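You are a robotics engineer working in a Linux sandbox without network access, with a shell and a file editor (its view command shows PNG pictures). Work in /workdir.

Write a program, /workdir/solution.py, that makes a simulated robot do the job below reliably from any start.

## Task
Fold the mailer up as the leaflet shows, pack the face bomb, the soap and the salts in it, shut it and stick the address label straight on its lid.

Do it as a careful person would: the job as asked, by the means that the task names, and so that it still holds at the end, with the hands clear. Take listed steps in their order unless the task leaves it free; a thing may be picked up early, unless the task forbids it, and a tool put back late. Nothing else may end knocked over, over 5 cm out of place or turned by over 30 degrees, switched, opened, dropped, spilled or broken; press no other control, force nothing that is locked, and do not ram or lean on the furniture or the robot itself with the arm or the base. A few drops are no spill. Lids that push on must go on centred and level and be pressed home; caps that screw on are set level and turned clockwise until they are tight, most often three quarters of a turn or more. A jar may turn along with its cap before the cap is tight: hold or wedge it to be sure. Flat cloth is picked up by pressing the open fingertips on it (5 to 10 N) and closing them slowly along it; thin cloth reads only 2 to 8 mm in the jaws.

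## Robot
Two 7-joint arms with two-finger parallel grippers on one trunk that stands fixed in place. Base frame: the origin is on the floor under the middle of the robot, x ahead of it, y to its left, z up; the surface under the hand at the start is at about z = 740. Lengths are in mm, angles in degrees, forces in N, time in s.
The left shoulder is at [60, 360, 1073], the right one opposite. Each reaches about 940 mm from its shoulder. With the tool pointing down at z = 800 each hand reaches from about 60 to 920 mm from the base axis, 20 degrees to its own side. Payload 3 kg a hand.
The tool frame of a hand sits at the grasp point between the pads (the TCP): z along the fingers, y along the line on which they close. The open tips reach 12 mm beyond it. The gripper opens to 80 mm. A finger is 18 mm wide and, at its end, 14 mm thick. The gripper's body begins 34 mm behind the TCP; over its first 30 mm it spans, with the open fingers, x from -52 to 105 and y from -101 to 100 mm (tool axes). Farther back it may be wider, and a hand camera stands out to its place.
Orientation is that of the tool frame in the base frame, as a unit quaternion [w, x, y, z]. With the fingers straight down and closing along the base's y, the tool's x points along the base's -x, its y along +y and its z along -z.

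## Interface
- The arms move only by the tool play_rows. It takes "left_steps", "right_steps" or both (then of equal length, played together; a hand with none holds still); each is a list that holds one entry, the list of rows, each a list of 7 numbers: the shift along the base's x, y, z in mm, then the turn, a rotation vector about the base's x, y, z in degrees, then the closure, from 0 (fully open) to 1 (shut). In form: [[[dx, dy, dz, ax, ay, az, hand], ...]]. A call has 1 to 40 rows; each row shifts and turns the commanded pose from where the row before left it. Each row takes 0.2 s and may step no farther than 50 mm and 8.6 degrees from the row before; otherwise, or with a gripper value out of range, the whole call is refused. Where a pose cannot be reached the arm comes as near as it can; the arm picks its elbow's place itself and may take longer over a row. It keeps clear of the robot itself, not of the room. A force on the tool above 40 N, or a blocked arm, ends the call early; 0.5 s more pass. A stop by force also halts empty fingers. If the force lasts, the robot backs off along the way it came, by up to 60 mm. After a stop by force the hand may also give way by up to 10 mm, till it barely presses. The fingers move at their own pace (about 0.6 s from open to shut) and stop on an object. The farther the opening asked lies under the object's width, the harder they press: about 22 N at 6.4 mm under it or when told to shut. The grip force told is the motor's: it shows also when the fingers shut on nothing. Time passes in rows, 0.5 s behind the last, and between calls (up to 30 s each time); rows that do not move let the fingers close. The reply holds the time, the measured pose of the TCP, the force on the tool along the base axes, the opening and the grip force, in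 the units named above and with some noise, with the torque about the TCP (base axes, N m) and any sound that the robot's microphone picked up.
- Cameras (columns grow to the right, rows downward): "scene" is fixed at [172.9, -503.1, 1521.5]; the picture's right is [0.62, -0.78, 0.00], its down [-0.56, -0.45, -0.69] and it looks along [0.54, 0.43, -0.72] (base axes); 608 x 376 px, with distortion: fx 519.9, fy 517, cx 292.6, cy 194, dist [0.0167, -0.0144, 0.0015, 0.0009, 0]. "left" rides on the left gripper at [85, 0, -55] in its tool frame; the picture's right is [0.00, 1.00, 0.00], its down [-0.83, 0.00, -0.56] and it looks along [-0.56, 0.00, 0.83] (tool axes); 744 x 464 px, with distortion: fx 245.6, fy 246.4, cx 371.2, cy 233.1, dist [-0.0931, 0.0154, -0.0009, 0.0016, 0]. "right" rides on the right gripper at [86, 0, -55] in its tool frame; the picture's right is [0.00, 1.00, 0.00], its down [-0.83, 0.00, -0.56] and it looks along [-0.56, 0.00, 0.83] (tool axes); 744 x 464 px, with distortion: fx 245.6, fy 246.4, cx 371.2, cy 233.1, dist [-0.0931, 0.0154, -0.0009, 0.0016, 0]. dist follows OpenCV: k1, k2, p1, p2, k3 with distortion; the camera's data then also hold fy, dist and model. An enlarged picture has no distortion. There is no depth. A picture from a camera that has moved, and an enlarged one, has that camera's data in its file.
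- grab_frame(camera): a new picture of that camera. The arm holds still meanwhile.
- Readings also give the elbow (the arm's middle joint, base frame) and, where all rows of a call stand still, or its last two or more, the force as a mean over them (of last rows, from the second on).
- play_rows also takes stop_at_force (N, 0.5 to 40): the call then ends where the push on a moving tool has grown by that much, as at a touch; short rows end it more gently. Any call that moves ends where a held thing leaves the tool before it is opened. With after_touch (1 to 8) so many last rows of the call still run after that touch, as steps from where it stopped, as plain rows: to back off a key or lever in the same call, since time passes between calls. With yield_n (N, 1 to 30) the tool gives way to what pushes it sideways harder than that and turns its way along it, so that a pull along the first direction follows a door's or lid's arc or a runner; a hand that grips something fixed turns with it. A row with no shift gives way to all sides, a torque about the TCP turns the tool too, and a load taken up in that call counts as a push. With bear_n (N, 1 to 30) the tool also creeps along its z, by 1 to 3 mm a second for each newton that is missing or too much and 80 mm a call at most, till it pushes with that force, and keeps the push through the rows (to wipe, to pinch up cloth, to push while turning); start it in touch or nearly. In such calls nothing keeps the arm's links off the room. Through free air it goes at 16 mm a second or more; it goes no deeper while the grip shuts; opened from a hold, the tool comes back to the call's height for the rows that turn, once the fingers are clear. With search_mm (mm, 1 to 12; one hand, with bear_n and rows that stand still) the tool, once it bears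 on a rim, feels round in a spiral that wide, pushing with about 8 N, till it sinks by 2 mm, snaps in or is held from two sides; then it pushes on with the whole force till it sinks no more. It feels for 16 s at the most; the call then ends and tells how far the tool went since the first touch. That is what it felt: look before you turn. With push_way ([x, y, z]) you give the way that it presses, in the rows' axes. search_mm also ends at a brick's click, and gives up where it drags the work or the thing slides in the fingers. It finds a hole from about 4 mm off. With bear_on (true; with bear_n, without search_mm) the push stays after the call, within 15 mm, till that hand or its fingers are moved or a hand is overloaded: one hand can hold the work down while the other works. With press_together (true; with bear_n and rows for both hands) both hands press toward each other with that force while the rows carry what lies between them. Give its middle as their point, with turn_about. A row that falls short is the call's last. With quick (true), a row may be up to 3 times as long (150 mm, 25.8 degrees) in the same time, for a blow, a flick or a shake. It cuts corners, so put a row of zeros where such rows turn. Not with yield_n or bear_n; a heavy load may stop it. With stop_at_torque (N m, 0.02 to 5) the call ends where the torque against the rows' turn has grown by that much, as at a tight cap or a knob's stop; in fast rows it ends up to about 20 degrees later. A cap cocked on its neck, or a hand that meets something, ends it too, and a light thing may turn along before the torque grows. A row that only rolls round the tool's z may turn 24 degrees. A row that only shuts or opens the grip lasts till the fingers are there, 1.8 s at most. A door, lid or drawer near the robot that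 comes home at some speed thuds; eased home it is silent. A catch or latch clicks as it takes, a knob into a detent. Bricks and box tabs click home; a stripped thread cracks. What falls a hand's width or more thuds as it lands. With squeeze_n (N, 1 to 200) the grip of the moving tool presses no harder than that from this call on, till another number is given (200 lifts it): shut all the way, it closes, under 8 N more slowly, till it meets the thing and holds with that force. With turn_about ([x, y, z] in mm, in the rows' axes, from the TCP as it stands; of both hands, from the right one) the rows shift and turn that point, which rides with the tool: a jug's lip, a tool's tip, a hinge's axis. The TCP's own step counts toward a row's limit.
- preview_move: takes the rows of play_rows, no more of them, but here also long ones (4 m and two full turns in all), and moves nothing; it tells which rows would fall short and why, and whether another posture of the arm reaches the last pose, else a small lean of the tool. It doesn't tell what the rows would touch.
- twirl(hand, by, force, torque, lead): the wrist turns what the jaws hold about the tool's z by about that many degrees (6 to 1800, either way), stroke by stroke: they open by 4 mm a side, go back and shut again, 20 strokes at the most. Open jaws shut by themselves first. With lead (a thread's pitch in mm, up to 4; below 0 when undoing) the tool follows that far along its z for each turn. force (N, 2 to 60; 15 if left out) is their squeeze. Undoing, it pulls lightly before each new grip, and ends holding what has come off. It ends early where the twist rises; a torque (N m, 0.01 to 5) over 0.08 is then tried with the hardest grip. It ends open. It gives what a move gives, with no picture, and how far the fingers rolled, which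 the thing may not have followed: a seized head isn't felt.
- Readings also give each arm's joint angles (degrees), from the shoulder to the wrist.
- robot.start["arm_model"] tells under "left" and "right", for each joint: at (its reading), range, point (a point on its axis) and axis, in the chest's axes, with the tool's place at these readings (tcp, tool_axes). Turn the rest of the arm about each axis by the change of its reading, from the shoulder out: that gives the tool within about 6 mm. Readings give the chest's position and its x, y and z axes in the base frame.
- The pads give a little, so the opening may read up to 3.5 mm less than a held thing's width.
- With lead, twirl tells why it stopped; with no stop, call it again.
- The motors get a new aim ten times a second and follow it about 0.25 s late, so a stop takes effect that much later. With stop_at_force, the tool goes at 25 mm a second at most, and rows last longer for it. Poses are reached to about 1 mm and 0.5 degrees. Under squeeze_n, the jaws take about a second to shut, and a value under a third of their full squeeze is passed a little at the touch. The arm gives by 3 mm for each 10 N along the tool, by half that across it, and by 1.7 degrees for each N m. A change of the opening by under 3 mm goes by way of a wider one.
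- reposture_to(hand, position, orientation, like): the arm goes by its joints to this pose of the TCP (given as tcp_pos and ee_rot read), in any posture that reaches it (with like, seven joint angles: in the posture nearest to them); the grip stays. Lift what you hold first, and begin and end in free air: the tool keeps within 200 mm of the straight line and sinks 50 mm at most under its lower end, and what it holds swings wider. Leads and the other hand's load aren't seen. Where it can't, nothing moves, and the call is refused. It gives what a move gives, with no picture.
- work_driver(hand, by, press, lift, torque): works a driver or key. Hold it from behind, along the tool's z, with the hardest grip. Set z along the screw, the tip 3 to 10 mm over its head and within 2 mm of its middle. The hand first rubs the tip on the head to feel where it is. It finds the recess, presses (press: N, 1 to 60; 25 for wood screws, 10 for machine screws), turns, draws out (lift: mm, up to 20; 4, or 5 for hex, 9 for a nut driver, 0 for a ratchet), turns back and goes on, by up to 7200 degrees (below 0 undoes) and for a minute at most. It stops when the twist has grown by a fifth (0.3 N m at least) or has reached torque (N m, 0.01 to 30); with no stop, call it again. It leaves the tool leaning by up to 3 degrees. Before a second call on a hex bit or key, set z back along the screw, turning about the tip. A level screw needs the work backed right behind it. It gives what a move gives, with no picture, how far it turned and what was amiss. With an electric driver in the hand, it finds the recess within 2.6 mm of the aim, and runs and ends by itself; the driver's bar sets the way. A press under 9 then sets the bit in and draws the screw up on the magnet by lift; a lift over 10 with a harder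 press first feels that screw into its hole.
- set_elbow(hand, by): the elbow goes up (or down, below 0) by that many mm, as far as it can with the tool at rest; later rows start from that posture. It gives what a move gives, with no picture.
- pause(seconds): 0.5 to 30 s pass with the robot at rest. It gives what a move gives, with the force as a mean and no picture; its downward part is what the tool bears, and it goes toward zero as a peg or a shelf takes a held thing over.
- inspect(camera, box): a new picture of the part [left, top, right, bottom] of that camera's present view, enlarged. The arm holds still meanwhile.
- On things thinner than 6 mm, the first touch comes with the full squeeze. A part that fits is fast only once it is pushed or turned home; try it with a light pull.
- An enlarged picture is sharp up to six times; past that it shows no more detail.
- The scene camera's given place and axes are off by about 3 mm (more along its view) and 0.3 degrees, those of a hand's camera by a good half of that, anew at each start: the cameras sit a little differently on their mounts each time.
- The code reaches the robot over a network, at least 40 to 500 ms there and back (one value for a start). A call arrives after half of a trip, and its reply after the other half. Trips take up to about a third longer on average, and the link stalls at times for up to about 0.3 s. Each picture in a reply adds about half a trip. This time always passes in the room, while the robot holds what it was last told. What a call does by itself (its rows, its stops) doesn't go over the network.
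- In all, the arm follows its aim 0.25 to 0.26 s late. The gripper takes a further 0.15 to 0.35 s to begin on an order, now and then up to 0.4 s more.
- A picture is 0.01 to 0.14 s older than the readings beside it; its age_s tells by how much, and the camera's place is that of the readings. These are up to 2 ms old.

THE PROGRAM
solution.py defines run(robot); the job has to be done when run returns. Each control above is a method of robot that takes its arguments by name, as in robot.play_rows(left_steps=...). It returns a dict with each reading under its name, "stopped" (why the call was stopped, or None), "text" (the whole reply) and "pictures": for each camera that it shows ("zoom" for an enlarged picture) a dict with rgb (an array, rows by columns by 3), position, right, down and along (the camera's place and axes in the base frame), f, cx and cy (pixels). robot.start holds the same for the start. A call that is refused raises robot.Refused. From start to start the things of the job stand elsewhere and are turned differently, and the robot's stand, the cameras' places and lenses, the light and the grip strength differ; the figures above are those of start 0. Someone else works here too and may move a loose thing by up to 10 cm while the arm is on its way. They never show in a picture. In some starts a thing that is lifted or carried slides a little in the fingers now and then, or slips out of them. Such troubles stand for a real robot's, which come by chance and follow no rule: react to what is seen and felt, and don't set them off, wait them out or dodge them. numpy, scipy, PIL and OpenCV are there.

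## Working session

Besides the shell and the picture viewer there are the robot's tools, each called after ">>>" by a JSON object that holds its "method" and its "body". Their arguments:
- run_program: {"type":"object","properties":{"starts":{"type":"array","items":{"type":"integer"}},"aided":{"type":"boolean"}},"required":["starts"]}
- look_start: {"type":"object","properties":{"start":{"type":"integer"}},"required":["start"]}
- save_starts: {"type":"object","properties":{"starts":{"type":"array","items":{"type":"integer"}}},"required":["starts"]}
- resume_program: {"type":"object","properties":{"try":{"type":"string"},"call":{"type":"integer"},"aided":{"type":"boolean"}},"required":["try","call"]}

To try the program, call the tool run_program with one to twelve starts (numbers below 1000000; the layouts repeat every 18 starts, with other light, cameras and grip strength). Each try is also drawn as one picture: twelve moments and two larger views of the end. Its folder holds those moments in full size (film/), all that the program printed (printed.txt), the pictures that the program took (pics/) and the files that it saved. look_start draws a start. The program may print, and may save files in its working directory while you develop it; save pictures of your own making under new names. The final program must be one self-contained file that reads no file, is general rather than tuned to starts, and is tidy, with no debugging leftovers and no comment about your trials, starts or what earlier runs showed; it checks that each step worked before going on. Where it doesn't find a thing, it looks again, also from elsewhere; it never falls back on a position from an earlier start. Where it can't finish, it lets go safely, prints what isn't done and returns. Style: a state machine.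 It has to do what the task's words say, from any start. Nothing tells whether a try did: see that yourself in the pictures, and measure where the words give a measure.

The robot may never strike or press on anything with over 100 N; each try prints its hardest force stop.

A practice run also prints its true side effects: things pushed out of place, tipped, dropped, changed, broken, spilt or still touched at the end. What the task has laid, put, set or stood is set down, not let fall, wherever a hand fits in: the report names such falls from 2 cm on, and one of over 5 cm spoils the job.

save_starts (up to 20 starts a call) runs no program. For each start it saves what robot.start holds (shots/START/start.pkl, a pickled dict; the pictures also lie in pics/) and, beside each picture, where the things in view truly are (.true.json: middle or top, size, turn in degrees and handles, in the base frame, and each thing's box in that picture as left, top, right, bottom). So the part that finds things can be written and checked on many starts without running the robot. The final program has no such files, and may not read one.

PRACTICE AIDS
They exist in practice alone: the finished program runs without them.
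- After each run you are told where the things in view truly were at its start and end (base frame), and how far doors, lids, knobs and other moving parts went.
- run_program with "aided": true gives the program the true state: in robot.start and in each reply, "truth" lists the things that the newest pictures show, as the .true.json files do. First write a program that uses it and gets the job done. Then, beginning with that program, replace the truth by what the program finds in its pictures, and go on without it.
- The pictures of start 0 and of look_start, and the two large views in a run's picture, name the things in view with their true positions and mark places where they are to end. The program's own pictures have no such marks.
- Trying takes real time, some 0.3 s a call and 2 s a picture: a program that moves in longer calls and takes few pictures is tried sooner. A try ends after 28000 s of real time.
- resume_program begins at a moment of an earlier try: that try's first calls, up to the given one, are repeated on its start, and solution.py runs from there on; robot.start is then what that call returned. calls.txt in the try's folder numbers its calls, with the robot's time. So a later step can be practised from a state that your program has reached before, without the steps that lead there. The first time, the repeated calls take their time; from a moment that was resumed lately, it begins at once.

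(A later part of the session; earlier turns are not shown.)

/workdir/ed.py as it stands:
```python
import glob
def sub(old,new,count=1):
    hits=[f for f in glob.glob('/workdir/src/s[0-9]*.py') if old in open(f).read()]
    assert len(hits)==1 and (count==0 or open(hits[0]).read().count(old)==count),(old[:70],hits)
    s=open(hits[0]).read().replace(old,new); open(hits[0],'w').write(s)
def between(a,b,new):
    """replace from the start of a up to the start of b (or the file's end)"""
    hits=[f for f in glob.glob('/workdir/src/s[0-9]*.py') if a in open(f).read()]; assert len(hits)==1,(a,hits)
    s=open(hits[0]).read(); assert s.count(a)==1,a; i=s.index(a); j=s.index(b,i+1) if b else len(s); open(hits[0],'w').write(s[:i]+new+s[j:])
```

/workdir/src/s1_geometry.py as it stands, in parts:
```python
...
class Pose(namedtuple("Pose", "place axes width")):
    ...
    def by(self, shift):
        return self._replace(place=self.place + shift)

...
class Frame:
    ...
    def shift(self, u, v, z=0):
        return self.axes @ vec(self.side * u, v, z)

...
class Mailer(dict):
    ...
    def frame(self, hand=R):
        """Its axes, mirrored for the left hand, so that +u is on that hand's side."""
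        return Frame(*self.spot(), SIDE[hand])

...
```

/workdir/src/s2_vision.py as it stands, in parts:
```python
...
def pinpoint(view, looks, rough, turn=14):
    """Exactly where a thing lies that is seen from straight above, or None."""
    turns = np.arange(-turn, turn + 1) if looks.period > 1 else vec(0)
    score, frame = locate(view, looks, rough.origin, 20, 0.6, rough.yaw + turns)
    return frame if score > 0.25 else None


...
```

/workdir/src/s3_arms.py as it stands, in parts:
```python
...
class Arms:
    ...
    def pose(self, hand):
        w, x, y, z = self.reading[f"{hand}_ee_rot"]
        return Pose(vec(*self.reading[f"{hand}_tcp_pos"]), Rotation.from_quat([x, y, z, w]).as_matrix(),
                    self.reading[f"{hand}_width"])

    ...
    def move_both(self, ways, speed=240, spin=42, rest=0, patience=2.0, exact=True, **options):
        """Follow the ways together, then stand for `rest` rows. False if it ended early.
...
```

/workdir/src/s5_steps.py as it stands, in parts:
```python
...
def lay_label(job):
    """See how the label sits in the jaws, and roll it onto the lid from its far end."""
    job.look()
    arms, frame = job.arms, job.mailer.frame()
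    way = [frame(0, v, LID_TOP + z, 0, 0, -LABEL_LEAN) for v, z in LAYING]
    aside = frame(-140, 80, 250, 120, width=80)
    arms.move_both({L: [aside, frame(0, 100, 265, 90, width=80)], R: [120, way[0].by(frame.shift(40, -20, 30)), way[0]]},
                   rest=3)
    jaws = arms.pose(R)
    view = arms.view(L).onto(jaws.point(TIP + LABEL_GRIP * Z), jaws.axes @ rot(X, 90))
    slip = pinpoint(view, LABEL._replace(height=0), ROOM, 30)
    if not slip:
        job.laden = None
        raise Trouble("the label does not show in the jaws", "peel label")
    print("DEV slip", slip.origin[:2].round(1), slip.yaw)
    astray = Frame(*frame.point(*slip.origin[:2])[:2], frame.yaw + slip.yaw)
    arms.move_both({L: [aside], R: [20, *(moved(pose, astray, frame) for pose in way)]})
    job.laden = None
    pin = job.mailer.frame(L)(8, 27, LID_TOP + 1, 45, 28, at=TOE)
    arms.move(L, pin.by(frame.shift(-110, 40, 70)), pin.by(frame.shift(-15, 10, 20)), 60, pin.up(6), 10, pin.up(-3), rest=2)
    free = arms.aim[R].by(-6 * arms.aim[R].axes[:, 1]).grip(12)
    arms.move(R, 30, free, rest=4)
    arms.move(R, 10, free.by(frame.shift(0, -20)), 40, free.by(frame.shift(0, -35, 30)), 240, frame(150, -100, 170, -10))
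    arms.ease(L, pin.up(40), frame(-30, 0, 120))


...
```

View /workdir/pics/m.png

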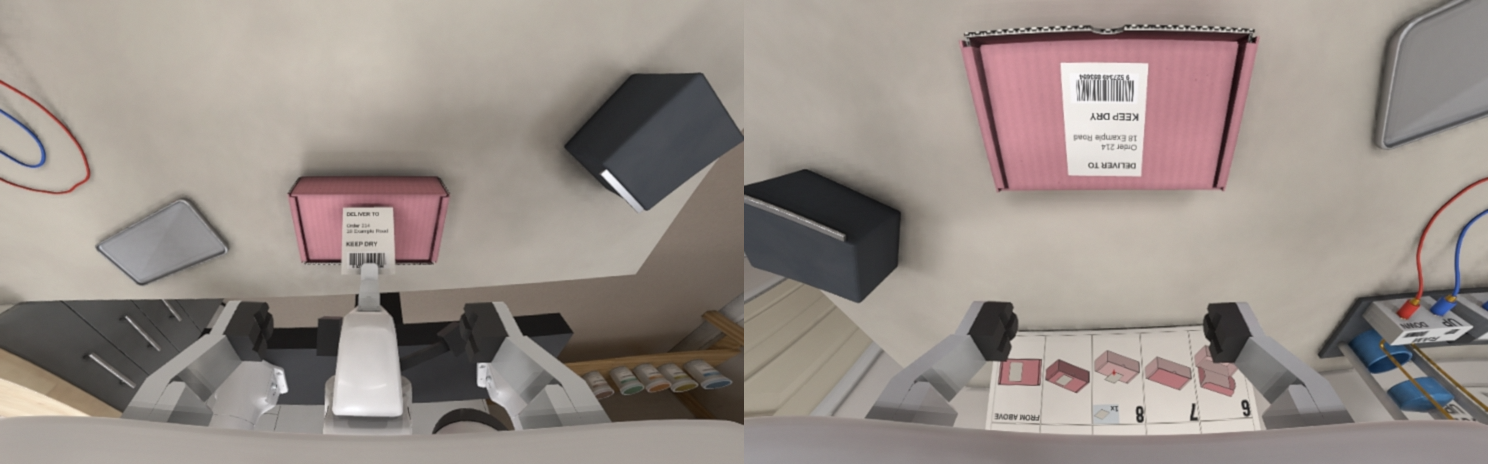

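```bash
cd /workdir; cat > /tmp/e.py <<'E'
from ed import *
between('''    aside = frame(-140, 80, 250, 120, width=80)''','    jaws = arms.pose(R)','''    aside, shown = frame(-140, 80, 250, 120, width=80), way[0].by(frame.shift(0, 18))
    arms.move_both({L: [aside, frame(0, 123, 244, 90, -10, width=80)],
                    R: [120, shown.by(frame.shift(40, -30, 30)), shown]}, rest=3)
''')
sub('np.arange(-turn, turn + 1) if','np.linspace(-turn, turn, 4 * turn + 1) if')
E
PYTHONPATH=. python3 /tmp/e.py; ./mk
```

```text
(no output)
```

>>> {"method": "run_program", "body": {"starts": [118,119,120,121,122,124,126,127], "aided": true}}

```text
start 118: the program ran to its end; ended at 976 s after 363 calls; force stops 1, the hardest at 40 N; side effects: none; picture: runs/079_start118/film.png
truly, at the start (base frame, mm): mailer middle [537.0, -73.0, 741.0], turned -106.0 degrees; face bomb middle [715.0, 305.0, 756.0], turned 40.0 degrees; mailer inside top [541.0, -74.0, 743.0], turned -106.0 degrees; soap middle [631.0, 293.0, 754.0], turned 98.0 degrees; salts middle [547.0, 281.0, 755.0], turned 98.0 degrees; address label middle [576.0, -341.0, 815.0], turned -57.0 degrees; mailer right back ear middle [583.0, -209.0, 741.0], turned to 0.0 degrees (shut 90.0, open 0.0); mailer back wall middle [617.0, -96.0, 741.0], turned to -0.0 degrees (shut 90.0, open 0.0); label feeder middle [612.0, -318.0, 777.0], turned -57.0 degrees; mailer right lid wing middle [666.0, -222.0, 741.0], turned to 0.0 degrees (shut 90.0, open 0.0); mailer lid middle [695.0, -118.0, 741.0], turned to -0.0 degrees (shut 90.0, open 0.0); mailer right outer wall middle [502.0, -196.0, 741.0], turned to -0.0 degrees (shut 90.0, open 0.0); mailer right wall top middle [493.0,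 -227.0, 741.0], turned to 0.0 degrees (shut 90.0, open 0.0); mailer tuck flap middle [770.0, -139.0, 741.0], turned to -0.0 degrees (shut 90.0, open 0.0); mailer right inner wall middle [485.0, -257.0, 741.0], turned to 0.0 degrees (shut 90.0, open 0.0); mailer left inner wall middle [590.0, 111.0, 741.0], turned to 0.0 degrees (shut 90.0, open 0.0)
truly, at the end (base frame, mm): address label middle [540.0, -9.0, 799.0], turned -94.0 degrees; mailer right wall top middle [533.0, -104.0, 800.0], turned to 80.7 degrees (shut 90.0, open 0.0); mailer left wall top middle [546.0, 86.0, 800.0], turned to 80.4 degrees (shut 90.0, open 0.0); mailer right front ear middle [501.0, -102.0, 771.0], turned to 89.4 degrees (shut 90.0, open 0.0); mailer left front ear middle [513.0, 88.0, 771.0], turned to 89.4 degrees (shut 90.0, open 0.0); mailer right lid wing middle [535.0, -95.0, 776.0], turned to 92.4 degrees (shut 90.0, open 0.0); mailer left lid wing middle [547.0, 77.0, 776.0], turned to 92.6 degrees (shut 90.0, open 0.0); mailer right outer wall middle [533.0, -107.0, 771.0], turned to 89.6 degrees (shut 90.0, open 0.0); mailer right inner wall middle [533.0, -100.0, 772.0], turned to 98.5 degrees (shut 90.0, open 0.0); mailer left outer wall middle [546.0, 89.0, 771.0], turned to 89.6 degrees (shut 90.0, open 0.0); mailer left inner wall middle [545.0, 82.0, 772.0], turned to 98.8 degrees (shut 90.0, open 0.0); mailer lid middle [541.0, -9.0, 797.0], turned to 92.1 degrees (shut 90.0, open 0.0); mailer front wall middle [483.0, -5.0, 770.0], turned to 85.9 degrees (shut 90.0, open 0.0); mailer tuck flap middle [489.0, -6.0, 769.0], turned to 87.3 degrees (shut 90.0, open 0.0); mailer back wall middle [593.0, -13.0, 771.0], turned to 90.4 degrees (shut 90.0, open 0.0);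 label feeder middle [612.0, -318.0, 777.0], turned -57.0 degrees
truly, parts that move: mailer right back ear turns from 90 (shut) to 0 (open) degrees: 0 at the start, -12 to 145.9 on the way, 89.5 at the end; mailer back wall turns from 90 (shut) to 0 (open) degrees: -0 at the start, -0 to 147.1 on the way, 90.4 at the end; mailer right lid wing turns from 90 (shut) to 0 (open) degrees: 0 at the start, 0 to 158.5 on the way, 92.4 at the end; mailer lid turns from 90 (shut) to 0 (open) degrees: -0 at the start, -31.5 to 92.1 on the way, 92.1 at the end; mailer right outer wall turns from 90 (shut) to 0 (open) degrees: -0 at the start, -0 to 90.4 on the way, 89.6 at the end; mailer right wall top turns from 90 (shut) to 0 (open) degrees: 0 at the start, 0 to 96.7 on the way, 80.7 at the end; mailer tuck flap turns from 90 (shut) to 0 (open) degrees: -0 at the start, -0 to 115.2 on the way, 87.3 at the end; mailer right inner wall turns from 90 (shut) to 0 (open) degrees: 0 at the start, 0 to 110 on the way, 98.5 at the end

start 119: the program ran to its end; ended at 1099 s after 436 calls; force stops 3, the hardest at 40 N; side effects: none; picture: runs/079_start119/film.png
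truly, at the start (base frame, mm): mailer middle [700.0, 146.0, 741.0], turned 109.0 degrees; face bomb middle [480.0, 522.0, 756.0], turned 134.0 degrees; mailer inside top [697.0, 145.0, 743.0], turned 109.0 degrees; soap middle [498.0, 439.0, 754.0], turned -168.0 degrees; salts middle [516.0, 356.0, 755.0], turned -168.0 degrees; address label middle [626.0, -299.0, 815.0], turned -86.0 degrees; mailer left lid wing middle [578.0, -9.0, 741.0], turned to 0.0 degrees (shut 90.0, open 0.0); mailer tuck flap middle [471.0, 69.0, 741.0], turned to -0.0 degrees (shut 90.0, open 0.0); mailer lid middle [545.0, 94.0, 741.0], turned to -0.0 degrees (shut 90.0, open 0.0); mailer left back ear middle [661.0, 8.0, 741.0], turned to 0.0 degrees (shut 90.0, open 0.0); mailer back wall middle [622.0, 120.0, 741.0], turned to -0.0 degrees (shut 90.0, open 0.0); mailer right lid wing middle [509.0, 196.0, 741.0], turned to 0.0 degrees (shut 90.0, open 0.0); mailer left outer wall middle [741.0, 26.0, 741.0], turned to -0.0 degrees (shut 90.0, open 0.0); mailer left wall top middle [751.0, -5.0, 741.0], turned to 0.0 degrees (shut 90.0, open 0.0); order pan middle [498.0, 439.0, 745.0], turned -168.0 degrees; mailer left inner wall middle [761.0, -35.0, 741.0], turned to 0.0 degrees (shut 90.0, open 0.0)
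truly, at the end (base frame, mm): address label middle [541.0, -10.0, 799.0], turned -97.0 degrees; mailer left wall top middle [552.0, 85.0, 800.0], turned to 88.8 degrees (shut 90.0, open 0.0); mailer right wall top middle [531.0, -104.0, 800.0], turned to 88.0 degrees (shut 90.0, open 0.0); mailer left front ear middle [520.0, 88.0, 771.0], turned to 89.4 degrees (shut 90.0, open 0.0); mailer right front ear middle [499.0, -101.0, 771.0], turned to 89.4 degrees (shut 90.0, open 0.0); mailer left lid wing middle [553.0, 76.0, 776.0], turned to 91.7 degrees (shut 90.0, open 0.0); mailer right lid wing middle [534.0, -96.0, 776.0], turned to 91.4 degrees (shut 90.0, open 0.0); mailer left outer wall middle [553.0, 88.0, 771.0], turned to 89.5 degrees (shut 90.0, open 0.0); mailer right outer wall middle [531.0, -108.0, 771.0], turned to 89.5 degrees (shut 90.0, open 0.0); mailer left inner wall middle [552.0, 81.0, 771.0], turned to 90.5 degrees (shut 90.0, open 0.0); mailer right inner wall middle [532.0, -101.0, 771.0], turned to 91.2 degrees (shut 90.0, open 0.0); mailer lid middle [543.0, -10.0, 797.0], turned to 92.1 degrees (shut 90.0, open 0.0); mailer front wall middle [486.0, -4.0, 770.0], turned to 85.5 degrees (shut 90.0, open 0.0); mailer tuck flap middle [491.0, -4.0, 769.0], turned to 87.2 degrees (shut 90.0, open 0.0); mailer back wall middle [595.0, -16.0, 771.0], turned to 90.4 degrees (shut 90.0, open 0.0); label feeder middle [668.0, -296.0, 777.0], turned -86.0 degrees
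truly, parts that move: mailer left lid wing turns from 90 (shut) to 0 (open) degrees: 0 at the start, 0 to 158.3 on the way, 91.7 at the end; mailer tuck flap turns from 90 (shut) to 0 (open) degrees: -0 at the start, -0 to 110.4 on the way, 87.2 at the end; mailer lid turns from 90 (shut) to 0 (open) degrees: -0 at the start, -31.8 to 92.1 on the way, 92.1 at the end; mailer left back ear turns from 90 (shut) to 0 (open) degrees: 0 at the start, -24.4 to 151.6 on the way, 89.5 at the end; mailer back wall turns from 90 (shut) to 0 (open) degrees: -0 at the start, -0.1 to 146.4 on the way, 90.4 at the end; mailer right lid wing turns from 90 (shut) to 0 (open) degrees: 0 at the start, 0 to 156.4 on the way, 91.4 at the end; mailer left outer wall turns from 90 (shut) to 0 (open) degrees: -0 at the start, -0.1 to 90.4 on the way, 89.5 at the end; mailer left wall top turns from 90 (shut) to 0 (open) degrees: 0 at the start, -0.8 to 95.1 on the way, 88.8 at the end

start 120: the program ran to its end; ended at 1007 s after 415 calls; force stops 1, the hardest at 40 N; side effects: none; picture: runs/079_start120/film.png
truly, at the start (base frame, mm): mailer middle [636.0, -55.0, 741.0], turned -176.0 degrees; face bomb middle [535.0, 331.0, 756.0], turned 130.0 degrees; mailer inside top [636.0, -59.0, 743.0], turned -176.0 degrees; soap middle [547.0, 247.0, 754.0], turned -172.0 degrees; salts middle [560.0, 163.0, 755.0], turned -172.0 degrees; address label middle [655.0, -390.0, 815.0], turned -110.0 degrees; mailer right lid wing middle [539.0, -227.0, 741.0], turned to 0.0 degrees (shut 90.0, open 0.0); mailer right back ear middle [523.0, -144.0, 741.0], turned to 0.0 degrees (shut 90.0, open 0.0); mailer right inner wall middle [444.0, -68.0, 741.0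], turned to 0.0 degrees (shut 90.0, open 0.0); mailer right wall top middle [476.0, -66.0, 741.0], turned to 0.0 degrees (shut 90.0, open 0.0); mailer right outer wall middle [508.0, -63.0, 741.0], turned to -0.0 degrees (shut 90.0, open 0.0); mailer lid middle [647.0, -219.0, 741.0], turned to -0.0 degrees (shut 90.0, open 0.0); order pan middle [547.0, 247.0, 745.0], turned -172.0 degrees; mailer back wall middle [641.0, -138.0, 741.0], turned to -0.0 degrees (shut 90.0, open 0.0); mailer tuck flap middle [652.0, -296.0, 741.0], turned to -0.0 degrees (shut 90.0, open 0.0); mailer right front ear middle [512.0, 19.0, 741.0], turned to -0.0 degrees (shut 90.0, open 0.0)
truly, at the end (base frame, mm): address label middle [544.0, -108.0, 799.0], turned -100.0 degrees; mailer left wall top middle [559.0, -14.0, 800.0], turned to 81.9 degrees (shut 90.0, open 0.0); mailer right wall top middle [528.0, -202.0, 800.0], turned to 81.5 degrees (shut 90.0, open 0.0); mailer right front ear middle [496.0, -196.0, 771.0], turned to 89.4 degrees (shut 90.0, open 0.0); mailer left front ear middle [527.0, -9.0, 771.0], turned to 89.4 degrees (shut 90.0, open 0.0); mailer right lid wing middle [530.0, -193.0, 776.0], turned to 92.6 degrees (shut 90.0, open 0.0); mailer left lid wing middle [558.0, -24.0, 776.0], turned to 93.9 degrees (shut 90.0, open 0.0); mailer left outer wall middle [560.0, -11.0, 771.0], turned to 89.6 degrees (shut 90.0, open 0.0); mailer right outer wall middle [527.0, -205.0, 771.0], turned to 89.6 degrees (shut 90.0, open 0.0); mailer right inner wall middle [528.0, -198.0, 772.0], turned to 97.8 degrees (shut 90.0, open 0.0); mailer left inner wall middle [559.0, -18.0, 772.0], turned to 97.3 degrees (shut 90.0, open 0.0); mailer lid middle [544.0, -108.0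, 797.0], turned to 91.2 degrees (shut 90.0, open 0.0); mailer front wall middle [488.0, -99.0, 770.0], turned to 85.8 degrees (shut 90.0, open 0.0); mailer tuck flap middle [493.0, -99.0, 769.0], turned to 88.2 degrees (shut 90.0, open 0.0); mailer back wall middle [596.0, -117.0, 771.0], turned to 91.3 degrees (shut 90.0, open 0.0); order pan middle [547.0, 247.0, 745.0], turned -172.0 degrees
truly, parts that move: mailer right lid wing turns from 90 (shut) to 0 (open) degrees: 0 at the start, 0 to 158.7 on the way, 92.6 at the end; mailer right back ear turns from 90 (shut) to 0 (open) degrees: 0 at the start, -11.9 to 145.6 on the way, 89.5 at the end; mailer right inner wall turns from 90 (shut) to 0 (open) degrees: 0 at the start, 0 to 101.1 on the way, 97.8 at the end; mailer right wall top turns from 90 (shut) to 0 (open) degrees: 0 at the start, 0 to 95.8 on the way, 81.5 at the end; mailer right outer wall turns from 90 (shut) to 0 (open) degrees: -0 at the start, -0 to 90.3 on the way, 89.6 at the end; mailer lid turns from 90 (shut) to 0 (open) degrees: -0 at the start, -30.9 to 91.2 on the way, 91.2 at the end; mailer back wall turns from 90 (shut) to 0 (open) degrees: -0 at the start, -0.1 to 147 on the way, 91.3 at the end; mailer tuck flap turns from 90 (shut) to 0 (open) degrees: -0 at the start, -0 to 109.3 on the way, 88.2 at the end

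start 121: the program ran to its end; ended at 866 s after 398 calls; force stops 3, the hardest at 40 N; side effects: none; picture: runs/079_start121/film.png
truly, at the start (base frame, mm): mailer middle [521.0, -144.0, 741.0], turned -61.0 degrees; face bomb middle [479.0, 166.0, 756.0], turned -75.0 degrees; mailer inside top [525.0, -142.0, 743.0], turned -61.0 degrees; soap middle [503.0, 247.0, 754.0], turned -17.0 degrees; salts middle [527.0, 329.0, 755.0], turned -17.0 degrees; address label middle [539.0, -500.0, 815.0], turned -55.0 degrees; order pan middle [503.0, 247.0, 745.0], turned -17.0 degrees; mailer right wall top middle [598.0, -284.0, 741.0], turned to 0.0 degrees (shut 90.0, open 0.0); mailer right inner wall middle [613.0, -312.0, 741.0], turned to 0.0 degrees (shut 90.0, open 0.0); mailer right outer wall middle [582.0, -256.0, 741.0], turned to -0.0 degrees (shut 90.0, open 0.0); red air hose middle [691.0, 400.0, 751.0]; mailer right back ear middle [650.0, -209.0, 741.0], turned to 0.0 degrees (shut 90.0, open 0.0); mailer right front ear middle [506.0, -287.0, 741.0], turned to -0.0 degrees (shut 90.0, open 0.0); blue air hose middle [726.0, 405.0, 755.0]; label feeder middle [574.0, -475.0, 777.0], turned -55.0 degrees; red hose plug middle [822.0, 310.0, 785.0], turned -90.0 degrees
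truly, at the end (base frame, mm): address label middle [544.0, -128.0, 799.0], turned -101.0 degrees; mailer left wall top middle [560.0, -35.0, 800.0], turned to 87.6 degrees (shut 90.0, open 0.0); mailer right wall top middle [523.0, -222.0, 800.0], turned to 80.9 degrees (shut 90.0, open 0.0); mailer left front ear middle [527.0, -29.0, 771.0], turned to 89.4 degrees (shut 90.0, open 0.0); mailer right front ear middle [491.0, -216.0, 771.0], turned to 89.4 degrees (shut 90.0, open 0.0); mailer left lid wing middle [559.0, -44.0, 776.0], turned to 91.5 degrees (shut 90.0, open 0.0); mailer left outer wall middle [560.0, -32.0, 771.0], turned to 89.5 degrees (shut 90.0, open 0.0); mailer left inner wall middle [559.0, -39.0, 771.0], turned to 91.7 degrees (shut 90.0, open 0.0); mailer right lid wing middle [526.0, -213.0, 776.0], turned to 93.7 degrees (shut 90.0, open 0.0); mailer right outer wall middle [523.0, -226.0, 771.0], turned to 89.6 degrees (shut 90.0, open 0.0); mailer right inner wall middle [524.0, -219.0, 772.0], turned to 98.3 degrees (shut 90.0, open 0.0); mailer lid middle [542.0, -129.0, 797.0], turned to 91.2 degrees (shut 90.0, open 0.0); mailer front wall middle [486.0, -118.0, 770.0], turned to 85.3 degrees (shut 90.0, open 0.0); mailer tuck flap middle [491.0, -119.0, 769.0], turned to 88.2 degrees (shut 90.0, open 0.0); mailer back wall middle [594.0, -139.0, 771.0], turned to 91.3 degrees (shut 90.0, open 0.0); label feeder middle [574.0, -475.0, 777.0], turned -55.0 degrees
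truly, parts that move: mailer right wall top turns from 90 (shut) to 0 (open) degrees: 0 at the start, 0 to 96.4 on the way, 80.9 at the end; mailer right inner wall turns from 90 (shut) to 0 (open) degrees: 0 at the start, 0 to 110.4 on the way, 98.3 at the end; mailer right outer wall turns from 90 (shut) to 0 (open) degrees: -0 at the start, -0 to 90.4 on the way, 89.6 at the end; mailer right back ear turns from 90 (shut) to 0 (open) degrees: 0 at the start, -11.8 to 146.3 on the way, 89.5 at the end; mailer right front ear turns from 90 (shut) to 0 (open) degrees: -0 at the start, -18.5 to 155.1 on the way, 89.4 at the end; mailer back wall turns from 90 (shut) to 0 (open) degrees: -0 at the start, -0 to 147 on the way, 91.3 at the end; mailer lid turns from 90 (shut) to 0 (open) degrees: -0 at the start, -32.8 to 91.3 on the way, 91.2 at the end; mailer right lid wing turns from 90 (shut) to 0 (open) degrees: 0 at the start, 0 to 161 on the way, 93.7 at the end

start 122: the program ran to its end; ended at 865 s after 406 calls; force stops 0; side effects: none; picture: runs/079_start122/film.png
truly, at the start (base frame, mm): mailer middle [690.0, -65.0, 741.0], turned 91.0 degrees; face bomb middle [635.0, 222.0, 756.0], turned -29.0 degrees; mailer inside top [686.0, -65.0, 743.0], turned 91.0 degrees; soap middle [594.0, 297.0, 754.0], turned 29.0 degrees; salts middle [552.0, 371.0, 755.0], turned 29.0 degrees; address label middle [636.0, -426.0, 815.0], turned -115.0 degrees; order pan middle [594.0, 297.0, 745.0], turned 29.0 degrees; mailer left back ear middle [610.0, -184.0, 741.0], turned to 0.0 degrees (shut 90.0, open 0.0); mailer left wall top middle [692.0, -225.0, 741.0], turned to 0.0 degrees (shut 90.0, open 0.0); mailer left inner wall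 middle [693.0, -256.0, 741.0], turned to 0.0 degrees (shut 90.0, open 0.0); mailer left outer wall middle [692.0, -192.0, 741.0], turned to -0.0 degrees (shut 90.0, open 0.0); mailer right inner wall middle [688.0, 127.0, 741.0], turned to 0.0 degrees (shut 90.0, open 0.0); mailer left lid wing middle [527.0, -175.0, 741.0], turned to 0.0 degrees (shut 90.0, open 0.0); mailer right wall top middle [688.0, 95.0, 741.0], turned to 0.0 degrees (shut 90.0, open 0.0); mailer right back ear middle [607.0, 53.0, 741.0], turned to 0.0 degrees (shut 90.0, open 0.0); mailer right lid wing middle [524.0, 42.0, 741.0], turned to 0.0 degrees (shut 90.0, open 0.0)
truly, at the end (base frame, mm): address label middle [550.0, -117.0, 799.0], turned -104.0 degrees; mailer right wall top middle [525.0, -209.0, 800.0], turned to 87.9 degrees (shut 90.0, open 0.0); mailer left wall top middle [572.0, -24.0, 800.0], turned to 83.5 degrees (shut 90.0, open 0.0); mailer right front ear middle [494.0, -201.0, 771.0], turned to 89.4 degrees (shut 90.0, open 0.0); mailer left front ear middle [540.0, -16.0, 771.0], turned to 89.4 degrees (shut 90.0, open 0.0); mailer right lid wing middle [528.0, -200.0, 776.0], turned to 92.4 degrees (shut 90.0, open 0.0); mailer left lid wing middle [570.0, -34.0, 776.0], turned to 94.2 degrees (shut 90.0, open 0.0); mailer right outer wall middle [524.0, -212.0, 771.0], turned to 89.5 degrees (shut 90.0, open 0.0); mailer left outer wall middle [572.0, -21.0, 771.0], turned to 89.5 degrees (shut 90.0, open 0.0); mailer left inner wall middle [571.0, -28.0, 772.0], turned to 95.7 degrees (shut 90.0, open 0.0); mailer right inner wall middle [526.0, -205.0, 771.0], turned to 91.4 degrees (shut 90.0, open 0.0); mailer lid middle [549.0, -116.0, 797.0], turned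 to 91.4 degrees (shut 90.0, open 0.0); mailer front wall middle [494.0, -103.0, 770.0], turned to 85.5 degrees (shut 90.0, open 0.0); mailer tuck flap middle [499.0, -104.0, 769.0], turned to 88.0 degrees (shut 90.0, open 0.0); mailer back wall middle [600.0, -129.0, 771.0], turned to 91.1 degrees (shut 90.0, open 0.0); order pan middle [593.0, 302.0, 745.0], turned 30.0 degrees
truly, parts that move: mailer left back ear turns from 90 (shut) to 0 (open) degrees: 0 at the start, -26.7 to 151.6 on the way, 89.5 at the end; mailer left wall top turns from 90 (shut) to 0 (open) degrees: 0 at the start, -0.9 to 97.3 on the way, 83.5 at the end; mailer left inner wall turns from 90 (shut) to 0 (open) degrees: 0 at the start, 0 to 110.1 on the way, 95.7 at the end; mailer left outer wall turns from 90 (shut) to 0 (open) degrees: -0 at the start, -0.1 to 90.4 on the way, 89.5 at the end; mailer right inner wall turns from 90 (shut) to 0 (open) degrees: 0 at the start, 0 to 101.8 on the way, 91.4 at the end; mailer left lid wing turns from 90 (shut) to 0 (open) degrees: 0 at the start, 0 to 161.9 on the way, 94.2 at the end; mailer right wall top turns from 90 (shut) to 0 (open) degrees: 0 at the start, 0 to 97.5 on the way, 87.9 at the end; mailer right back ear turns from 90 (shut) to 0 (open) degrees: 0 at the start, -12.1 to 145 on the way, 89.5 at the end

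start 124: the program ran to its end; ended at 982 s after 411 calls; force stops 0; side effects: none; picture: runs/079_start124/film.png
truly, at the start (base frame, mm): mailer middle [684.0, 9.0, 741.0], turned 92.0 degrees; face bomb middle [809.0, 278.0, 756.0], turned 23.0 degrees; mailer inside top [680.0, 9.0, 743.0], turned 92.0 degrees; soap middle [725.0, 290.0, 754.0], turned 81.0 degrees; salts middle [641.0, 303.0, 755.0], turned 81.0 degrees; address label middle [626.0, -350.0, 815.0], turned -111.0 degrees; mailer left back ear middle [607.0, -112.0, 741.0], turned to 0.0 degrees (shut 90.0, open 0.0); mailer left lid wing middle [523.0, -105.0, 741.0], turned to 0.0 degrees (shut 90.0, open 0.0); mailer left wall top middle [690.0, -150.0, 741.0], turned to 0.0 degrees (shut 90.0, open 0.0); mailer left inner wall middle [691.0, -182.0, 741.0], turned to 0.0 degrees (shut 90.0, open 0.0); mailer left outer wall middle [688.0, -118.0, 741.0], turned to -0.0 degrees (shut 90.0, open 0.0); label feeder middle [666.0, -365.0, 777.0], turned -111.0 degrees; mailer right lid wing middle [515.0, 111.0, 741.0], turned to 0.0 degrees (shut 90.0, open 0.0); mailer back wall middle [601.0, 6.0, 741.0], turned to -0.0 degrees (shut 90.0, open 0.0); mailer lid middle [519.0, 3.0, 741.0], turned to -0.0 degrees (shut 90.0, open 0.0); mailer right back ear middle [598.0, 125.0, 741.0], turned to 0.0 degrees (shut 90.0, open 0.0)
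truly, at the end (base frame, mm): address label middle [538.0, -7.0, 799.0], turned -92.0 degrees; mailer right wall top middle [532.0, -102.0, 800.0], turned to 82.1 degrees (shut 90.0, open 0.0); mailer left wall top middle [539.0, 88.0, 800.0], turned to 79.2 degrees (shut 90.0, open 0.0); mailer right front ear middle [499.0, -101.0, 771.0], turned to 89.4 degrees (shut 90.0, open 0.0); mailer left front ear middle [507.0, 90.0, 771.0], turned to 89.5 degrees (shut 90.0, open 0.0); mailer right lid wing middle [533.0, -93.0, 776.0], turned to 93.3 degrees (shut 90.0, open 0.0); mailer left lid wing middle [540.0, 79.0, 776.0], turned to 93.7 degrees (shut 90.0, open 0.0); mailer right outer wall middle [532.0, -105.0, 771.0], turned to 89.6 degrees (shut 90.0, open 0.0); mailer right inner wall middle [532.0, -98.0, 772.0], turned to 97.1 degrees (shut 90.0, open 0.0); mailer left outer wall middle [540.0, 92.0, 771.0], turned to 89.6 degrees (shut 90.0, open 0.0); mailer left inner wall middle [539.0, 85.0, 772.0], turned to 99.9 degrees (shut 90.0, open 0.0); mailer lid middle [536.0, -7.0, 797.0], turned to 91.3 degrees (shut 90.0, open 0.0); mailer front wall middle [479.0, -5.0, 770.0], turned to 85.4 degrees (shut 90.0, open 0.0); mailer tuck flap middle [484.0, -5.0, 769.0], turned to 88.2 degrees (shut 90.0, open 0.0); mailer back wall middle [589.0, -9.0, 771.0], turned to 91.3 degrees (shut 90.0, open 0.0); label feeder middle [666.0, -365.0, 777.0], turned -111.0 degrees
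truly, parts that move: mailer left back ear turns from 90 (shut) to 0 (open) degrees: 0 at the start, -24.4 to 150.5 on the way, 89.5 at the end; mailer left lid wing turns from 90 (shut) to 0 (open) degrees: 0 at the start, 0 to 160.4 on the way, 93.7 at the end; mailer left wall top turns from 90 (shut) to 0 (open) degrees: 0 at the start, -0.9 to 92 on the way, 79.2 at the end; mailer left inner wall turns from 90 (shut) to 0 (open) degrees: 0 at the start, 0 to 110.5 on the way, 99.9 at the end; mailer left outer wall turns from 90 (shut) to 0 (open) degrees: -0 at the start, -0.1 to 90.4 on the way, 89.6 at the end; mailer right lid wing turns from 90 (shut) to 0 (open) degrees: 0 at the start, 0 to 160.4 on the way, 93.3 at the end; mailer back wall turns from 90 (shut) to 0 (open) degrees: -0 at the start, -0.1 to 146.4 on the way, 91.3 at the end; mailer lid turns from 90 (shut) to 0 (open) degrees: -0 at the start, -31.6 to 91.3 on the way, 91.3 at the end

start 126: the program ran to its end; ended at 889 s after 372 calls; force stops 1, the hardest at 40 N; side effects: none; picture: runs/079_start126/film.png
truly, at the start (base frame, mm): mailer middle [547.0, -43.0, 741.0], turned -97.0 degrees; face bomb middle [840.0, 215.0, 756.0], turned 36.0 degrees; mailer inside top [551.0, -44.0, 743.0], turned -97.0 degrees; soap middle [755.0, 209.0, 754.0], turned 94.0 degrees; salts middle [670.0, 203.0, 755.0], turned 94.0 degrees; address label middle [653.0, -374.0, 815.0], turned -83.0 degrees; mailer left inner wall middle [568.0, 147.0, 741.0], turned to 0.0 degrees (shut 90.0, open 0.0); mailer right back ear middle [614.0, -170.0, 741.0], turned to 0.0 degrees (shut 90.0, open 0.0); mailer left wall top middle [565.0, 116.0, 741.0], turned to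 0.0 degrees (shut 90.0, open 0.0); mailer right lid wing middle [698.0, -169.0, 741.0], turned to 0.0 degrees (shut 90.0, open 0.0); mailer right outer wall middle [532.0, -170.0, 741.0], turned to -0.0 degrees (shut 90.0, open 0.0); mailer right wall top middle [528.0, -202.0, 741.0], turned to 0.0 degrees (shut 90.0, open 0.0); mailer right inner wall middle [525.0, -234.0, 741.0], turned to 0.0 degrees (shut 90.0, open 0.0); mailer left outer wall middle [561.0, 84.0, 741.0], turned to -0.0 degrees (shut 90.0, open 0.0); label feeder middle [696.0, -369.0, 777.0], turned -83.0 degrees; mailer back wall middle [629.0, -53.0, 741.0], turned to -0.0 degrees (shut 90.0, open 0.0)
truly, at the end (base frame, mm): address label middle [531.0, -92.0, 799.0], turned -97.0 degrees; mailer left wall top middle [541.0, 5.0, 800.0], turned to 80.5 degrees (shut 90.0, open 0.0); mailer right wall top middle [518.0, -184.0, 800.0], turned to 81.6 degrees (shut 90.0, open 0.0); mailer left front ear middle [509.0, 8.0, 771.0], turned to 89.4 degrees (shut 90.0, open 0.0); mailer right front ear middle [486.0, -180.0, 771.0], turned to 89.4 degrees (shut 90.0, open 0.0); mailer left lid wing middle [541.0, -5.0, 776.0], turned to 93.6 degrees (shut 90.0, open 0.0); mailer right lid wing middle [520.0, -175.0, 776.0], turned to 93.1 degrees (shut 90.0, open 0.0); mailer left outer wall middle [541.0, 8.0, 771.0], turned to 89.6 degrees (shut 90.0, open 0.0); mailer right outer wall middle [518.0, -188.0, 771.0], turned to 89.6 degrees (shut 90.0, open 0.0); mailer left inner wall middle [541.0, 1.0, 772.0], turned to 98.7 degrees (shut 90.0, open 0.0); mailer right inner wall middle [519.0, -181.0, 772.0], turned to 97.6 degrees (shut 90.0, open 0.0); mailer lid middle [530.0, -90.0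, 797.0], turned to 91.2 degrees (shut 90.0, open 0.0); mailer front wall middle [474.0, -83.0, 770.0], turned to 85.8 degrees (shut 90.0, open 0.0); mailer tuck flap middle [478.0, -84.0, 769.0], turned to 88.2 degrees (shut 90.0, open 0.0); mailer back wall middle [583.0, -96.0, 771.0], turned to 91.3 degrees (shut 90.0, open 0.0); label feeder middle [696.0, -369.0, 777.0], turned -83.0 degrees
truly, parts that move: mailer left inner wall turns from 90 (shut) to 0 (open) degrees: 0 at the start, 0 to 109.3 on the way, 98.7 at the end; mailer right back ear turns from 90 (shut) to 0 (open) degrees: 0 at the start, -11.4 to 146.1 on the way, 89.5 at the end; mailer left wall top turns from 90 (shut) to 0 (open) degrees: 0 at the start, -0.9 to 95.8 on the way, 80.5 at the end; mailer right lid wing turns from 90 (shut) to 0 (open) degrees: 0 at the start, 0 to 159.6 on the way, 93.1 at the end; mailer right outer wall turns from 90 (shut) to 0 (open) degrees: -0 at the start, -0 to 90.3 on the way, 89.6 at the end; mailer right wall top turns from 90 (shut) to 0 (open) degrees: 0 at the start, 0 to 95.8 on the way, 81.6 at the end; mailer right inner wall turns from 90 (shut) to 0 (open) degrees: 0 at the start, 0 to 109.7 on the way, 97.6 at the end; mailer left outer wall turns from 90 (shut) to 0 (open) degrees: -0 at the start, -0.1 to 90.4 on the way, 89.6 at the end

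start 127: the program ran to its end; ended at 897 s after 405 calls; force stops 0; side effects: none; picture: runs/079_start127/film.png
truly, at the start (base frame, mm): mailer middle [658.0, 89.0, 741.0], turned 139.0 degrees; face bomb middle [532.0, 411.0, 756.0], turned -154.0 degrees; mailer inside top [655.0, 86.0, 743.0], turned 139.0 degrees; soap middle [617.0, 402.0, 754.0], turned -96.0 degrees; salts middle [702.0, 394.0, 755.0], turned -96.0 degrees; address label middle [618.0, -216.0, 815.0], turned -73.0 degrees; label feeder middle [659.0, -203.0, 777.0], turned -73.0 degrees; mailer left lid wing middle [630.0, -106.0, 741.0], turned to 0.0 degrees (shut 90.0, open 0.0); mailer tuck flap middle [498.0, -92.0, 741.0], turned to -0.0 degrees (shut 90.0, open 0.0); mailer lid middle [549.0, -34.0, 741.0], turned to -0.0 degrees (shut 90.0, open 0.0); mailer left back ear middle [693.0, -51.0, 741.0], turned to 0.0 degrees (shut 90.0, open 0.0); mailer right inner wall middle [514.0, 216.0, 741.0], turned to 0.0 degrees (shut 90.0, open 0.0); mailer back wall middle [603.0, 27.0, 741.0], turned to -0.0 degrees (shut 90.0, open 0.0); mailer right wall top middle [538.0, 195.0, 741.0], turned to 0.0 degrees (shut 90.0, open 0.0); mailer right outer wall middle [563.0, 174.0, 741.0], turned to -0.0 degrees (shut 90.0, open 0.0); order pan middle [617.0, 402.0, 745.0], turned -96.0 degrees
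truly, at the end (base frame, mm): address label middle [522.0, 29.0, 799.0], turned -95.0 degrees; mailer right wall top middle [512.0, -66.0, 800.0], turned to 80.3 degrees (shut 90.0, open 0.0); mailer left wall top middle [529.0, 124.0, 800.0], turned to 78.9 degrees (shut 90.0, open 0.0); mailer right front ear middle [479.0, -63.0, 771.0], turned to 89.4 degrees (shut 90.0, open 0.0); mailer left front ear middle [497.0, 127.0, 771.0], turned to 89.5 degrees (shut 90.0, open 0.0); mailer right lid wing middle [513.0, -57.0, 776.0], turned to 91.2 degrees (shut 90.0, open 0.0); mailer left lid wing middle [529.0, 115.0, 776.0], turned to 91.0 degrees (shut 90.0, open 0.0); mailer right outer wall middle [512.0, -69.0, 771.0], turned to 89.6 degrees (shut 90.0, open 0.0); mailer left outer wall middle [530.0, 127.0, 771.0], turned to 89.6 degrees (shut 90.0, open 0.0); mailer left inner wall middle [529.0, 120.0, 772.0], turned to 100.2 degrees (shut 90.0, open 0.0); mailer right inner wall middle [512.0, -62.0, 772.0], turned to 98.9 degrees (shut 90.0, open 0.0); mailer lid middle [521.0, 29.0, 797.0], turned to 91.3 degrees (shut 90.0, open 0.0); mailer front wall middle [464.0, 34.0, 770.0], turned to 85.3 degrees (shut 90.0, open 0.0); mailer tuck flap middle [469.0, 34.0, 769.0], turned to 88.1 degrees (shut 90.0, open 0.0); mailer back wall middle [574.0, 24.0, 771.0], turned to 91.2 degrees (shut 90.0, open 0.0); label feeder middle [659.0, -203.0, 777.0], turned -73.0 degrees
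truly, parts that move: mailer left lid wing turns from 90 (shut) to 0 (open) degrees: 0 at the start, 0 to 158.3 on the way, 91 at the end; mailer tuck flap turns from 90 (shut) to 0 (open) degrees: -0 at the start, -0 to 108.9 on the way, 88.1 at the end; mailer lid turns from 90 (shut) to 0 (open) degrees: -0 at the start, -30.3 to 91.3 on the way, 91.3 at the end; mailer left back ear turns from 90 (shut) to 0 (open) degrees: 0 at the start, -23.7 to 153 on the way, 89.5 at the end; mailer right inner wall turns from 90 (shut) to 0 (open) degrees: 0 at the start, 0 to 109.6 on the way, 98.9 at the end; mailer back wall turns from 90 (shut) to 0 (open) degrees: -0 at the start, -0.1 to 146.2 on the way, 91.2 at the end; mailer right wall top turns from 90 (shut) to 0 (open) degrees: 0 at the start, 0 to 97 on the way, 80.3 at the end; mailer right outer wall turns from 90 (shut) to 0 (open) degrees: -0 at the start, -0 to 90.4 on the way, 89.6 at the end
```

```bash
cd /workdir; ./log 79 s
```

```text
>> 079_start118
|survey@0 |place blank@15 [21 JOLT r r2]  ;|front crease@26 F=-0 ;F=10 ;|front wall@51 F=87 feL=-12 feR=-12 ;|back crease@77  ;rock=0? B=23? (-4,0,-0);|back wall@97 B=87? rock=0? lid=2 flap=-0 beL=-13? beR=-12 ;|right ears@112  ;B=76 beR=87 feR=89 lid=2 ;|left ears@126  ; ;B=76 beL=92? feL=90 lid=-1 ;|left wall@146 B=89 lid=-2 ;oL=37 tL=12 iL=5 ;[166 click, click] B=87 oL=89? lid=-3 ;|right wall@173  ; ;oR=40 tR=16(true 10) iR=-2(true 9) ;[197 click, click] B=86 oR=91 lid=-0 ;|open lid@205 lid=-17 ;|face bomb@210  ;!219 DEV seen 0.46 [-3.  0.]  ;|soap@229  ;!237 DEV seen 0.23 [2. 0.]  ;|salts@247  ;!255 DEV seen 0.83 [ 0. -1.]  ;|left wing@265  (3,-1,-0);lid=0 wgL=94 ;|right wing@276  ; ;lid=1 wgR=94 ;|flap@291 lid=-8? flap=49 ;|shut lid@298 lid=89 ;lid=88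 ;|peel label@325 |lay label@330  ;!336 DEV slip [1.2 3. ] 0.5 |press label@342 lid=88 ;t=975 cpu=94
>> 079_start119
|survey@0 |place blank@15 [16 right : row 17 (row 17: the arm would meet the other arm; short by 11.0 mm and ] !16 place blank: the right hand cannot reach |recover@16  ;|place blank@25 [30 JOLT l r3] [32 JOLT l r6] !32 place blank: stopped in row 6 (left hand): the force on the tool passed its limit at 40 N |recover@32  ;|place blank@40  ;[63 JOLT l r3]  ; ; ;|front crease@89 F=-0 ;F=9 ;|front wall@112 F=87 feL=-12 feR=-12 ;|back crease@139  ;rock=0? B=22? (-4,0,-0);|back wall@159 B=87? rock=0? lid=2 flap=-1 beL=-12 beR=-11 ;|right ears@173  ;B=76 beR=85? feR=90 lid=1 ;|left ears@187  ; ;B=75 beL=91? feL=91 lid=-1 ;|left wall@204 B=88 lid=-1 ;oL=24 tL=32(true 26) iL=7(true 15) ;[224 click, click] B=86 oL=89? lid=-1 ;|right wall@231  ; ;oR=38 tR=13 iR=2(true 9) (1,-2,-1);[248 click, click] B=86 oR=90? lid=-1 ;|open lid@255 lid=-17 ;|face bomb@261  ;!270 DEV seen 0.78 [-2.  0.]  ;|soap@280  ;!288 DEV seen 0.21 [3. 0.]  ;|salts@298  ;!307 DEV seen 0.84 [ 0. -1.] [310 stopped in row 10 (left hand): the held thing left the tool] !313 salts: the salts does not sit in the jaws |recover@313  ;|salts@320  ;!328 DEV seen 0.83 [-1. -1.]  ;|left wing@338  ;lid=0 wgL=95 ;|right wing@349  ; ;lid=1 wgR=93 (2,0,0);|flap@363 lid=-8? flap=49 ;|shut lid@372 lid=90? ;lid=88? ;|peel label@399 |lay label@404  ;!409 DEV slip [1.8 1.8] 0.5 |press label@415 lid=96? ;t=1097 cpu=109
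>> 079_start120
|survey@0 |place blank@15  ; ; ;|front crease@46 F=1 ;[61 JOLT l r4] !64 front crease: the blank's edge has slipped off the fingers |recover@64 F=2 ;|front crease@73 F=2 ;F=10 ;|front wall@95 F=88 feL=-13 feR=-13 ;|back crease@121  ;rock=0? B=23? (-5,0,-0);|back wall@142 B=87? rock=0? lid=2 flap=-0 beL=-12? beR=-12 ;|right ears@158  ;B=76 beR=87? feR=91 lid=1 ;|left ears@172  ; ;B=75 beL=91? feL=91 lid=-1 ;|left wall@193 B=88 lid=-1 ;oL=31 tL=19 iL=9(true 14) ;[215 click, click] B=86 oL=89? lid=-2 ;|right wall@222  ; ;oR=40 tR=13 iR=2(true 9) ;[245 click, click] B=86 oR=92? lid=-1 ;|open lid@250 lid=-17 ;|face bomb@256  ;!267 DEV seen 0.78 [-4.  0.]  ;|soap@277  ;!287 DEV seen 0.24 [3. 0.]  ;|salts@297  ;!306 DEV seen 0.83 [0. 0.]  ;|left wing@316  ;lid=2 wgL=95 ;|right wing@327  ; ;lid=2 wgR=94 ;|flap@342 lid=-7? flap=50 ;|shut lid@350 lid=89? ;lid=88? ;|peel label@377 |lay label@382  ;!388 DEV slip [0.6 5.4] -0.5 |press label@394 lid=88? ;t=1006 cpu=104
>> 079_start121
|survey@0 |place blank@15 [21 JOLT l r4] [24 JOLT l r3]  ; ; ;|front crease@46 F=0 ;F=8 ;|front wall@70 [77 JOLT l r2] F=85 feL=-6 feR=-7 ;|back crease@101  ;rock=0? B=23? (-6,1,0);|back wall@122 B=87? rock=0? lid=2 flap=-0 beL=-13? beR=-12 ;|right ears@137  ;B=78 beR=87? feR=89 lid=-1 ;|left ears@151  ; ;B=76 beL=90? feL=89 lid=-0 ;|left wall@170  ;B=88 lid=-0 ;oL=25 tL=29(true 24) iL=7(true 15) ;[196 click, click] B=86 oL=90? lid=-1 ;|right wall@201  ; ;oR=40 tR=11 iR=4(true 9) ;[223 click, click] B=87 oR=92? lid=-2 ;|open lid@231 lid=-19(true -15) ;|face bomb@237  ;!247 DEV seen 0.55 [-3.  0.]  ;|soap@257  ;!266 DEV seen 0.22 [3. 0.]  ;|salts@276  ;!285 DEV seen 0.85 [-1. -0.]  ;|left wing@295  ;lid=-2 wgL=92 ;|right wing@307  ; ;lid=-0 wgR=95 ;|flap@324 lid=-8? flap=49 ;|shut lid@332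 lid=93? ;lid=93? ;|peel label@359 |lay label@364  ;!371 DEV slip [0.6 0.6] 0.5 |press label@377 lid=94? ;t=866 cpu=100
>> 079_start122
|survey@0 |place blank@15  ; ; ; ; ;|front crease@69 F=1 ;F=9 ;|front wall@92 F=88 feL=-12 feR=-13 ;|back crease@119  ;rock=0? B=23? (-4,1,-0);|back wall@140 B=88? rock=0? lid=2 flap=-1 beL=-13? beR=-13 ;|right ears@156  ;B=77 beR=86? feR=90 lid=1 ;|left ears@169  ; ;B=76 beL=92? feL=90 lid=-2 ;|left wall@188 B=89 lid=-1 ;oL=39 tL=6 iL=10 ;[209 click, click] B=88 oL=89? lid=-3 ;|right wall@215  ; ;oR=36 tR=16(true 12) iR=3(true 11) (-0,-2,-1);[233 click, click] B=87 oR=92? lid=-2 ;|open lid@240 lid=-18 ;|face bomb@246  ;!257 DEV seen 0.71 [-7. -1.]  (1,-2,0);|soap@267  ;!277 DEV seen 0.24 [ 3. -1.]  ;|salts@287  ;!296 DEV seen 0.83 [-1. -1.]  ;|left wing@306  (1,-3,-0);lid=-0 wgL=94 ;|right wing@317  ; ;lid=0 wgR=93 ;|flap@333 lid=-8? flap=48 ;|shut lid@341 lid=88? ;lid=88? ;|peel label@368 |lay label@373  ;!379 DEV slip [1.2 4.2] -0.5 |press label@385 lid=88? ;t=865 cpu=98
>> 079_start124
|survey@0 |place blank@15  ; ; ; ;|front crease@62 F=1 ;F=9 ;|front wall@87 F=86 feL=-9 feR=-10 ;|back crease@114  ;rock=0? B=24? (-5,1,0);|back wall@134 B=87? rock=0? lid=2 flap=-1 beL=-12 beR=-11 ;|right ears@150  ;B=77 beR=86? feR=89 lid=-0 ;|left ears@164  ; ;B=76 beL=90? feL=91 lid=-2 ;|left wall@181 B=88 lid=-1 ;oL=39 tL=8 iL=8 ;[207 click, click] B=86 oL=89? lid=-2 ;|right wall@213  ; ;oR=40 tR=12 iR=2(true 9) ;[230 click, click] B=86 oR=94? lid=-1 ;|open lid@237 lid=-16 ;|face bomb@243  ;!252 DEV seen 0.51 [-2.  1.]  ;|soap@262  ;!270 DEV seen 0.17 [ 31. -14.] !270 soap: the soap has been moved |recover@270  ;|soap@277  ;!287 DEV seen 0.2 [3. 0.]  ;|salts@297  ;!305 DEV seen 0.83 [-0. -1.]  ;|left wing@315  ;lid=1 wgL=94 ;|right wing@325  ; ;lid=2(true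 -2) wgR=96 ;|flap@340 lid=-6? flap=48 ;|shut lid@347 lid=89? ;lid=88? ;|peel label@374 |lay label@379  ;!384 DEV slip [1.8 0. ] 0.5 |press label@390 lid=88? ;t=981 cpu=96
>> 079_start126
|survey@0 |place blank@15 [21 JOLT l r4]  ;|front crease@26 F=1 ;F=9 ;|front wall@51 F=86 feL=-9 feR=-10 ;|back crease@78  ;rock=0? B=23? (-5,0,-0);|back wall@98 B=87? rock=0? lid=2 flap=-0 beL=-12? beR=-12 ;|right ears@112  ;B=77 beR=87? feR=91 lid=-0 ;|left ears@126  ; ;B=75 beL=92? feL=88 lid=-0 ;|left wall@146 B=88 lid=-1 ;oL=33 tL=21(true 14) iL=3(true 13) ;[167 click, click] B=87 oL=90? lid=-3 ;|right wall@175  ; ;oR=41 tR=16(true 10) iR=-2(true 9) ;[198 click, click] B=87 oR=92? lid=-1 ;|open lid@205 lid=-18(true -14) ;|face bomb@211  ;!222 DEV seen 0.47 [1. 0.]  ;|soap@232  ;!242 DEV seen 0.21 [1. 0.]  ;|salts@252  ;!260 DEV seen 0.84 [0. 0.]  ;|left wing@270  ;lid=-0 wgL=95 ;|right wing@281  ; ;lid=1 wgR=95 ;|flap@297 lid=-7? flap=49 ;|shut lid@305 lid=88? ;lid=87? ;|peel label@332 |lay label@339  ;!345 DEV slip [0.6 4.2] -0.5 |press label@351 lid=88? ;t=889 cpu=102
>> 079_start127
|survey@0 |place blank@15  ; ; ; ;|front crease@59 F=2 ;F=10 ;|front wall@83 F=87 feL=-10 feR=-11 ;|back crease@109  ;rock=0? B=23? (-5,0,0);|back wall@130 B=86? rock=0? lid=2 flap=-0 beL=-10 beR=-10 ;|right ears@143  ;B=76 beR=86? feR=88 lid=-0 ;|left ears@157  ; ;B=77 beL=92? feL=91 lid=-3 ;|left wall@176 B=89 lid=-3 ;oL=37 tL=13 iL=5(true 9) ;[196 click, click] B=88 oL=90? lid=-4(true 1) ;|right wall@204  ; ;oR=40 tR=12 iR=3(true 9) ;[231 click, click] B=87 oR=92? lid=-1 ;|open lid@237  ;lid=-18(true -13) ;|face bomb@247  ;!256 DEV seen 0.58 [-2. -1.]  ;|soap@266  ;!274 DEV seen 0.22 [2. 0.]  ;|salts@284  ;!293 DEV seen 0.84 [0. 0.]  ;|left wing@303  ;lid=0 wgL=92 ;|right wing@313  ; ;lid=1 wgR=93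 ;|flap@328  ;lid=-8? flap=49 ;|shut lid@340 lid=88? ;lid=87? ;|peel label@368 |lay label@373  ;!378 DEV slip [3.  1.2] 0.0 |press label@384 lid=87? ;t=896 cpu=104
```

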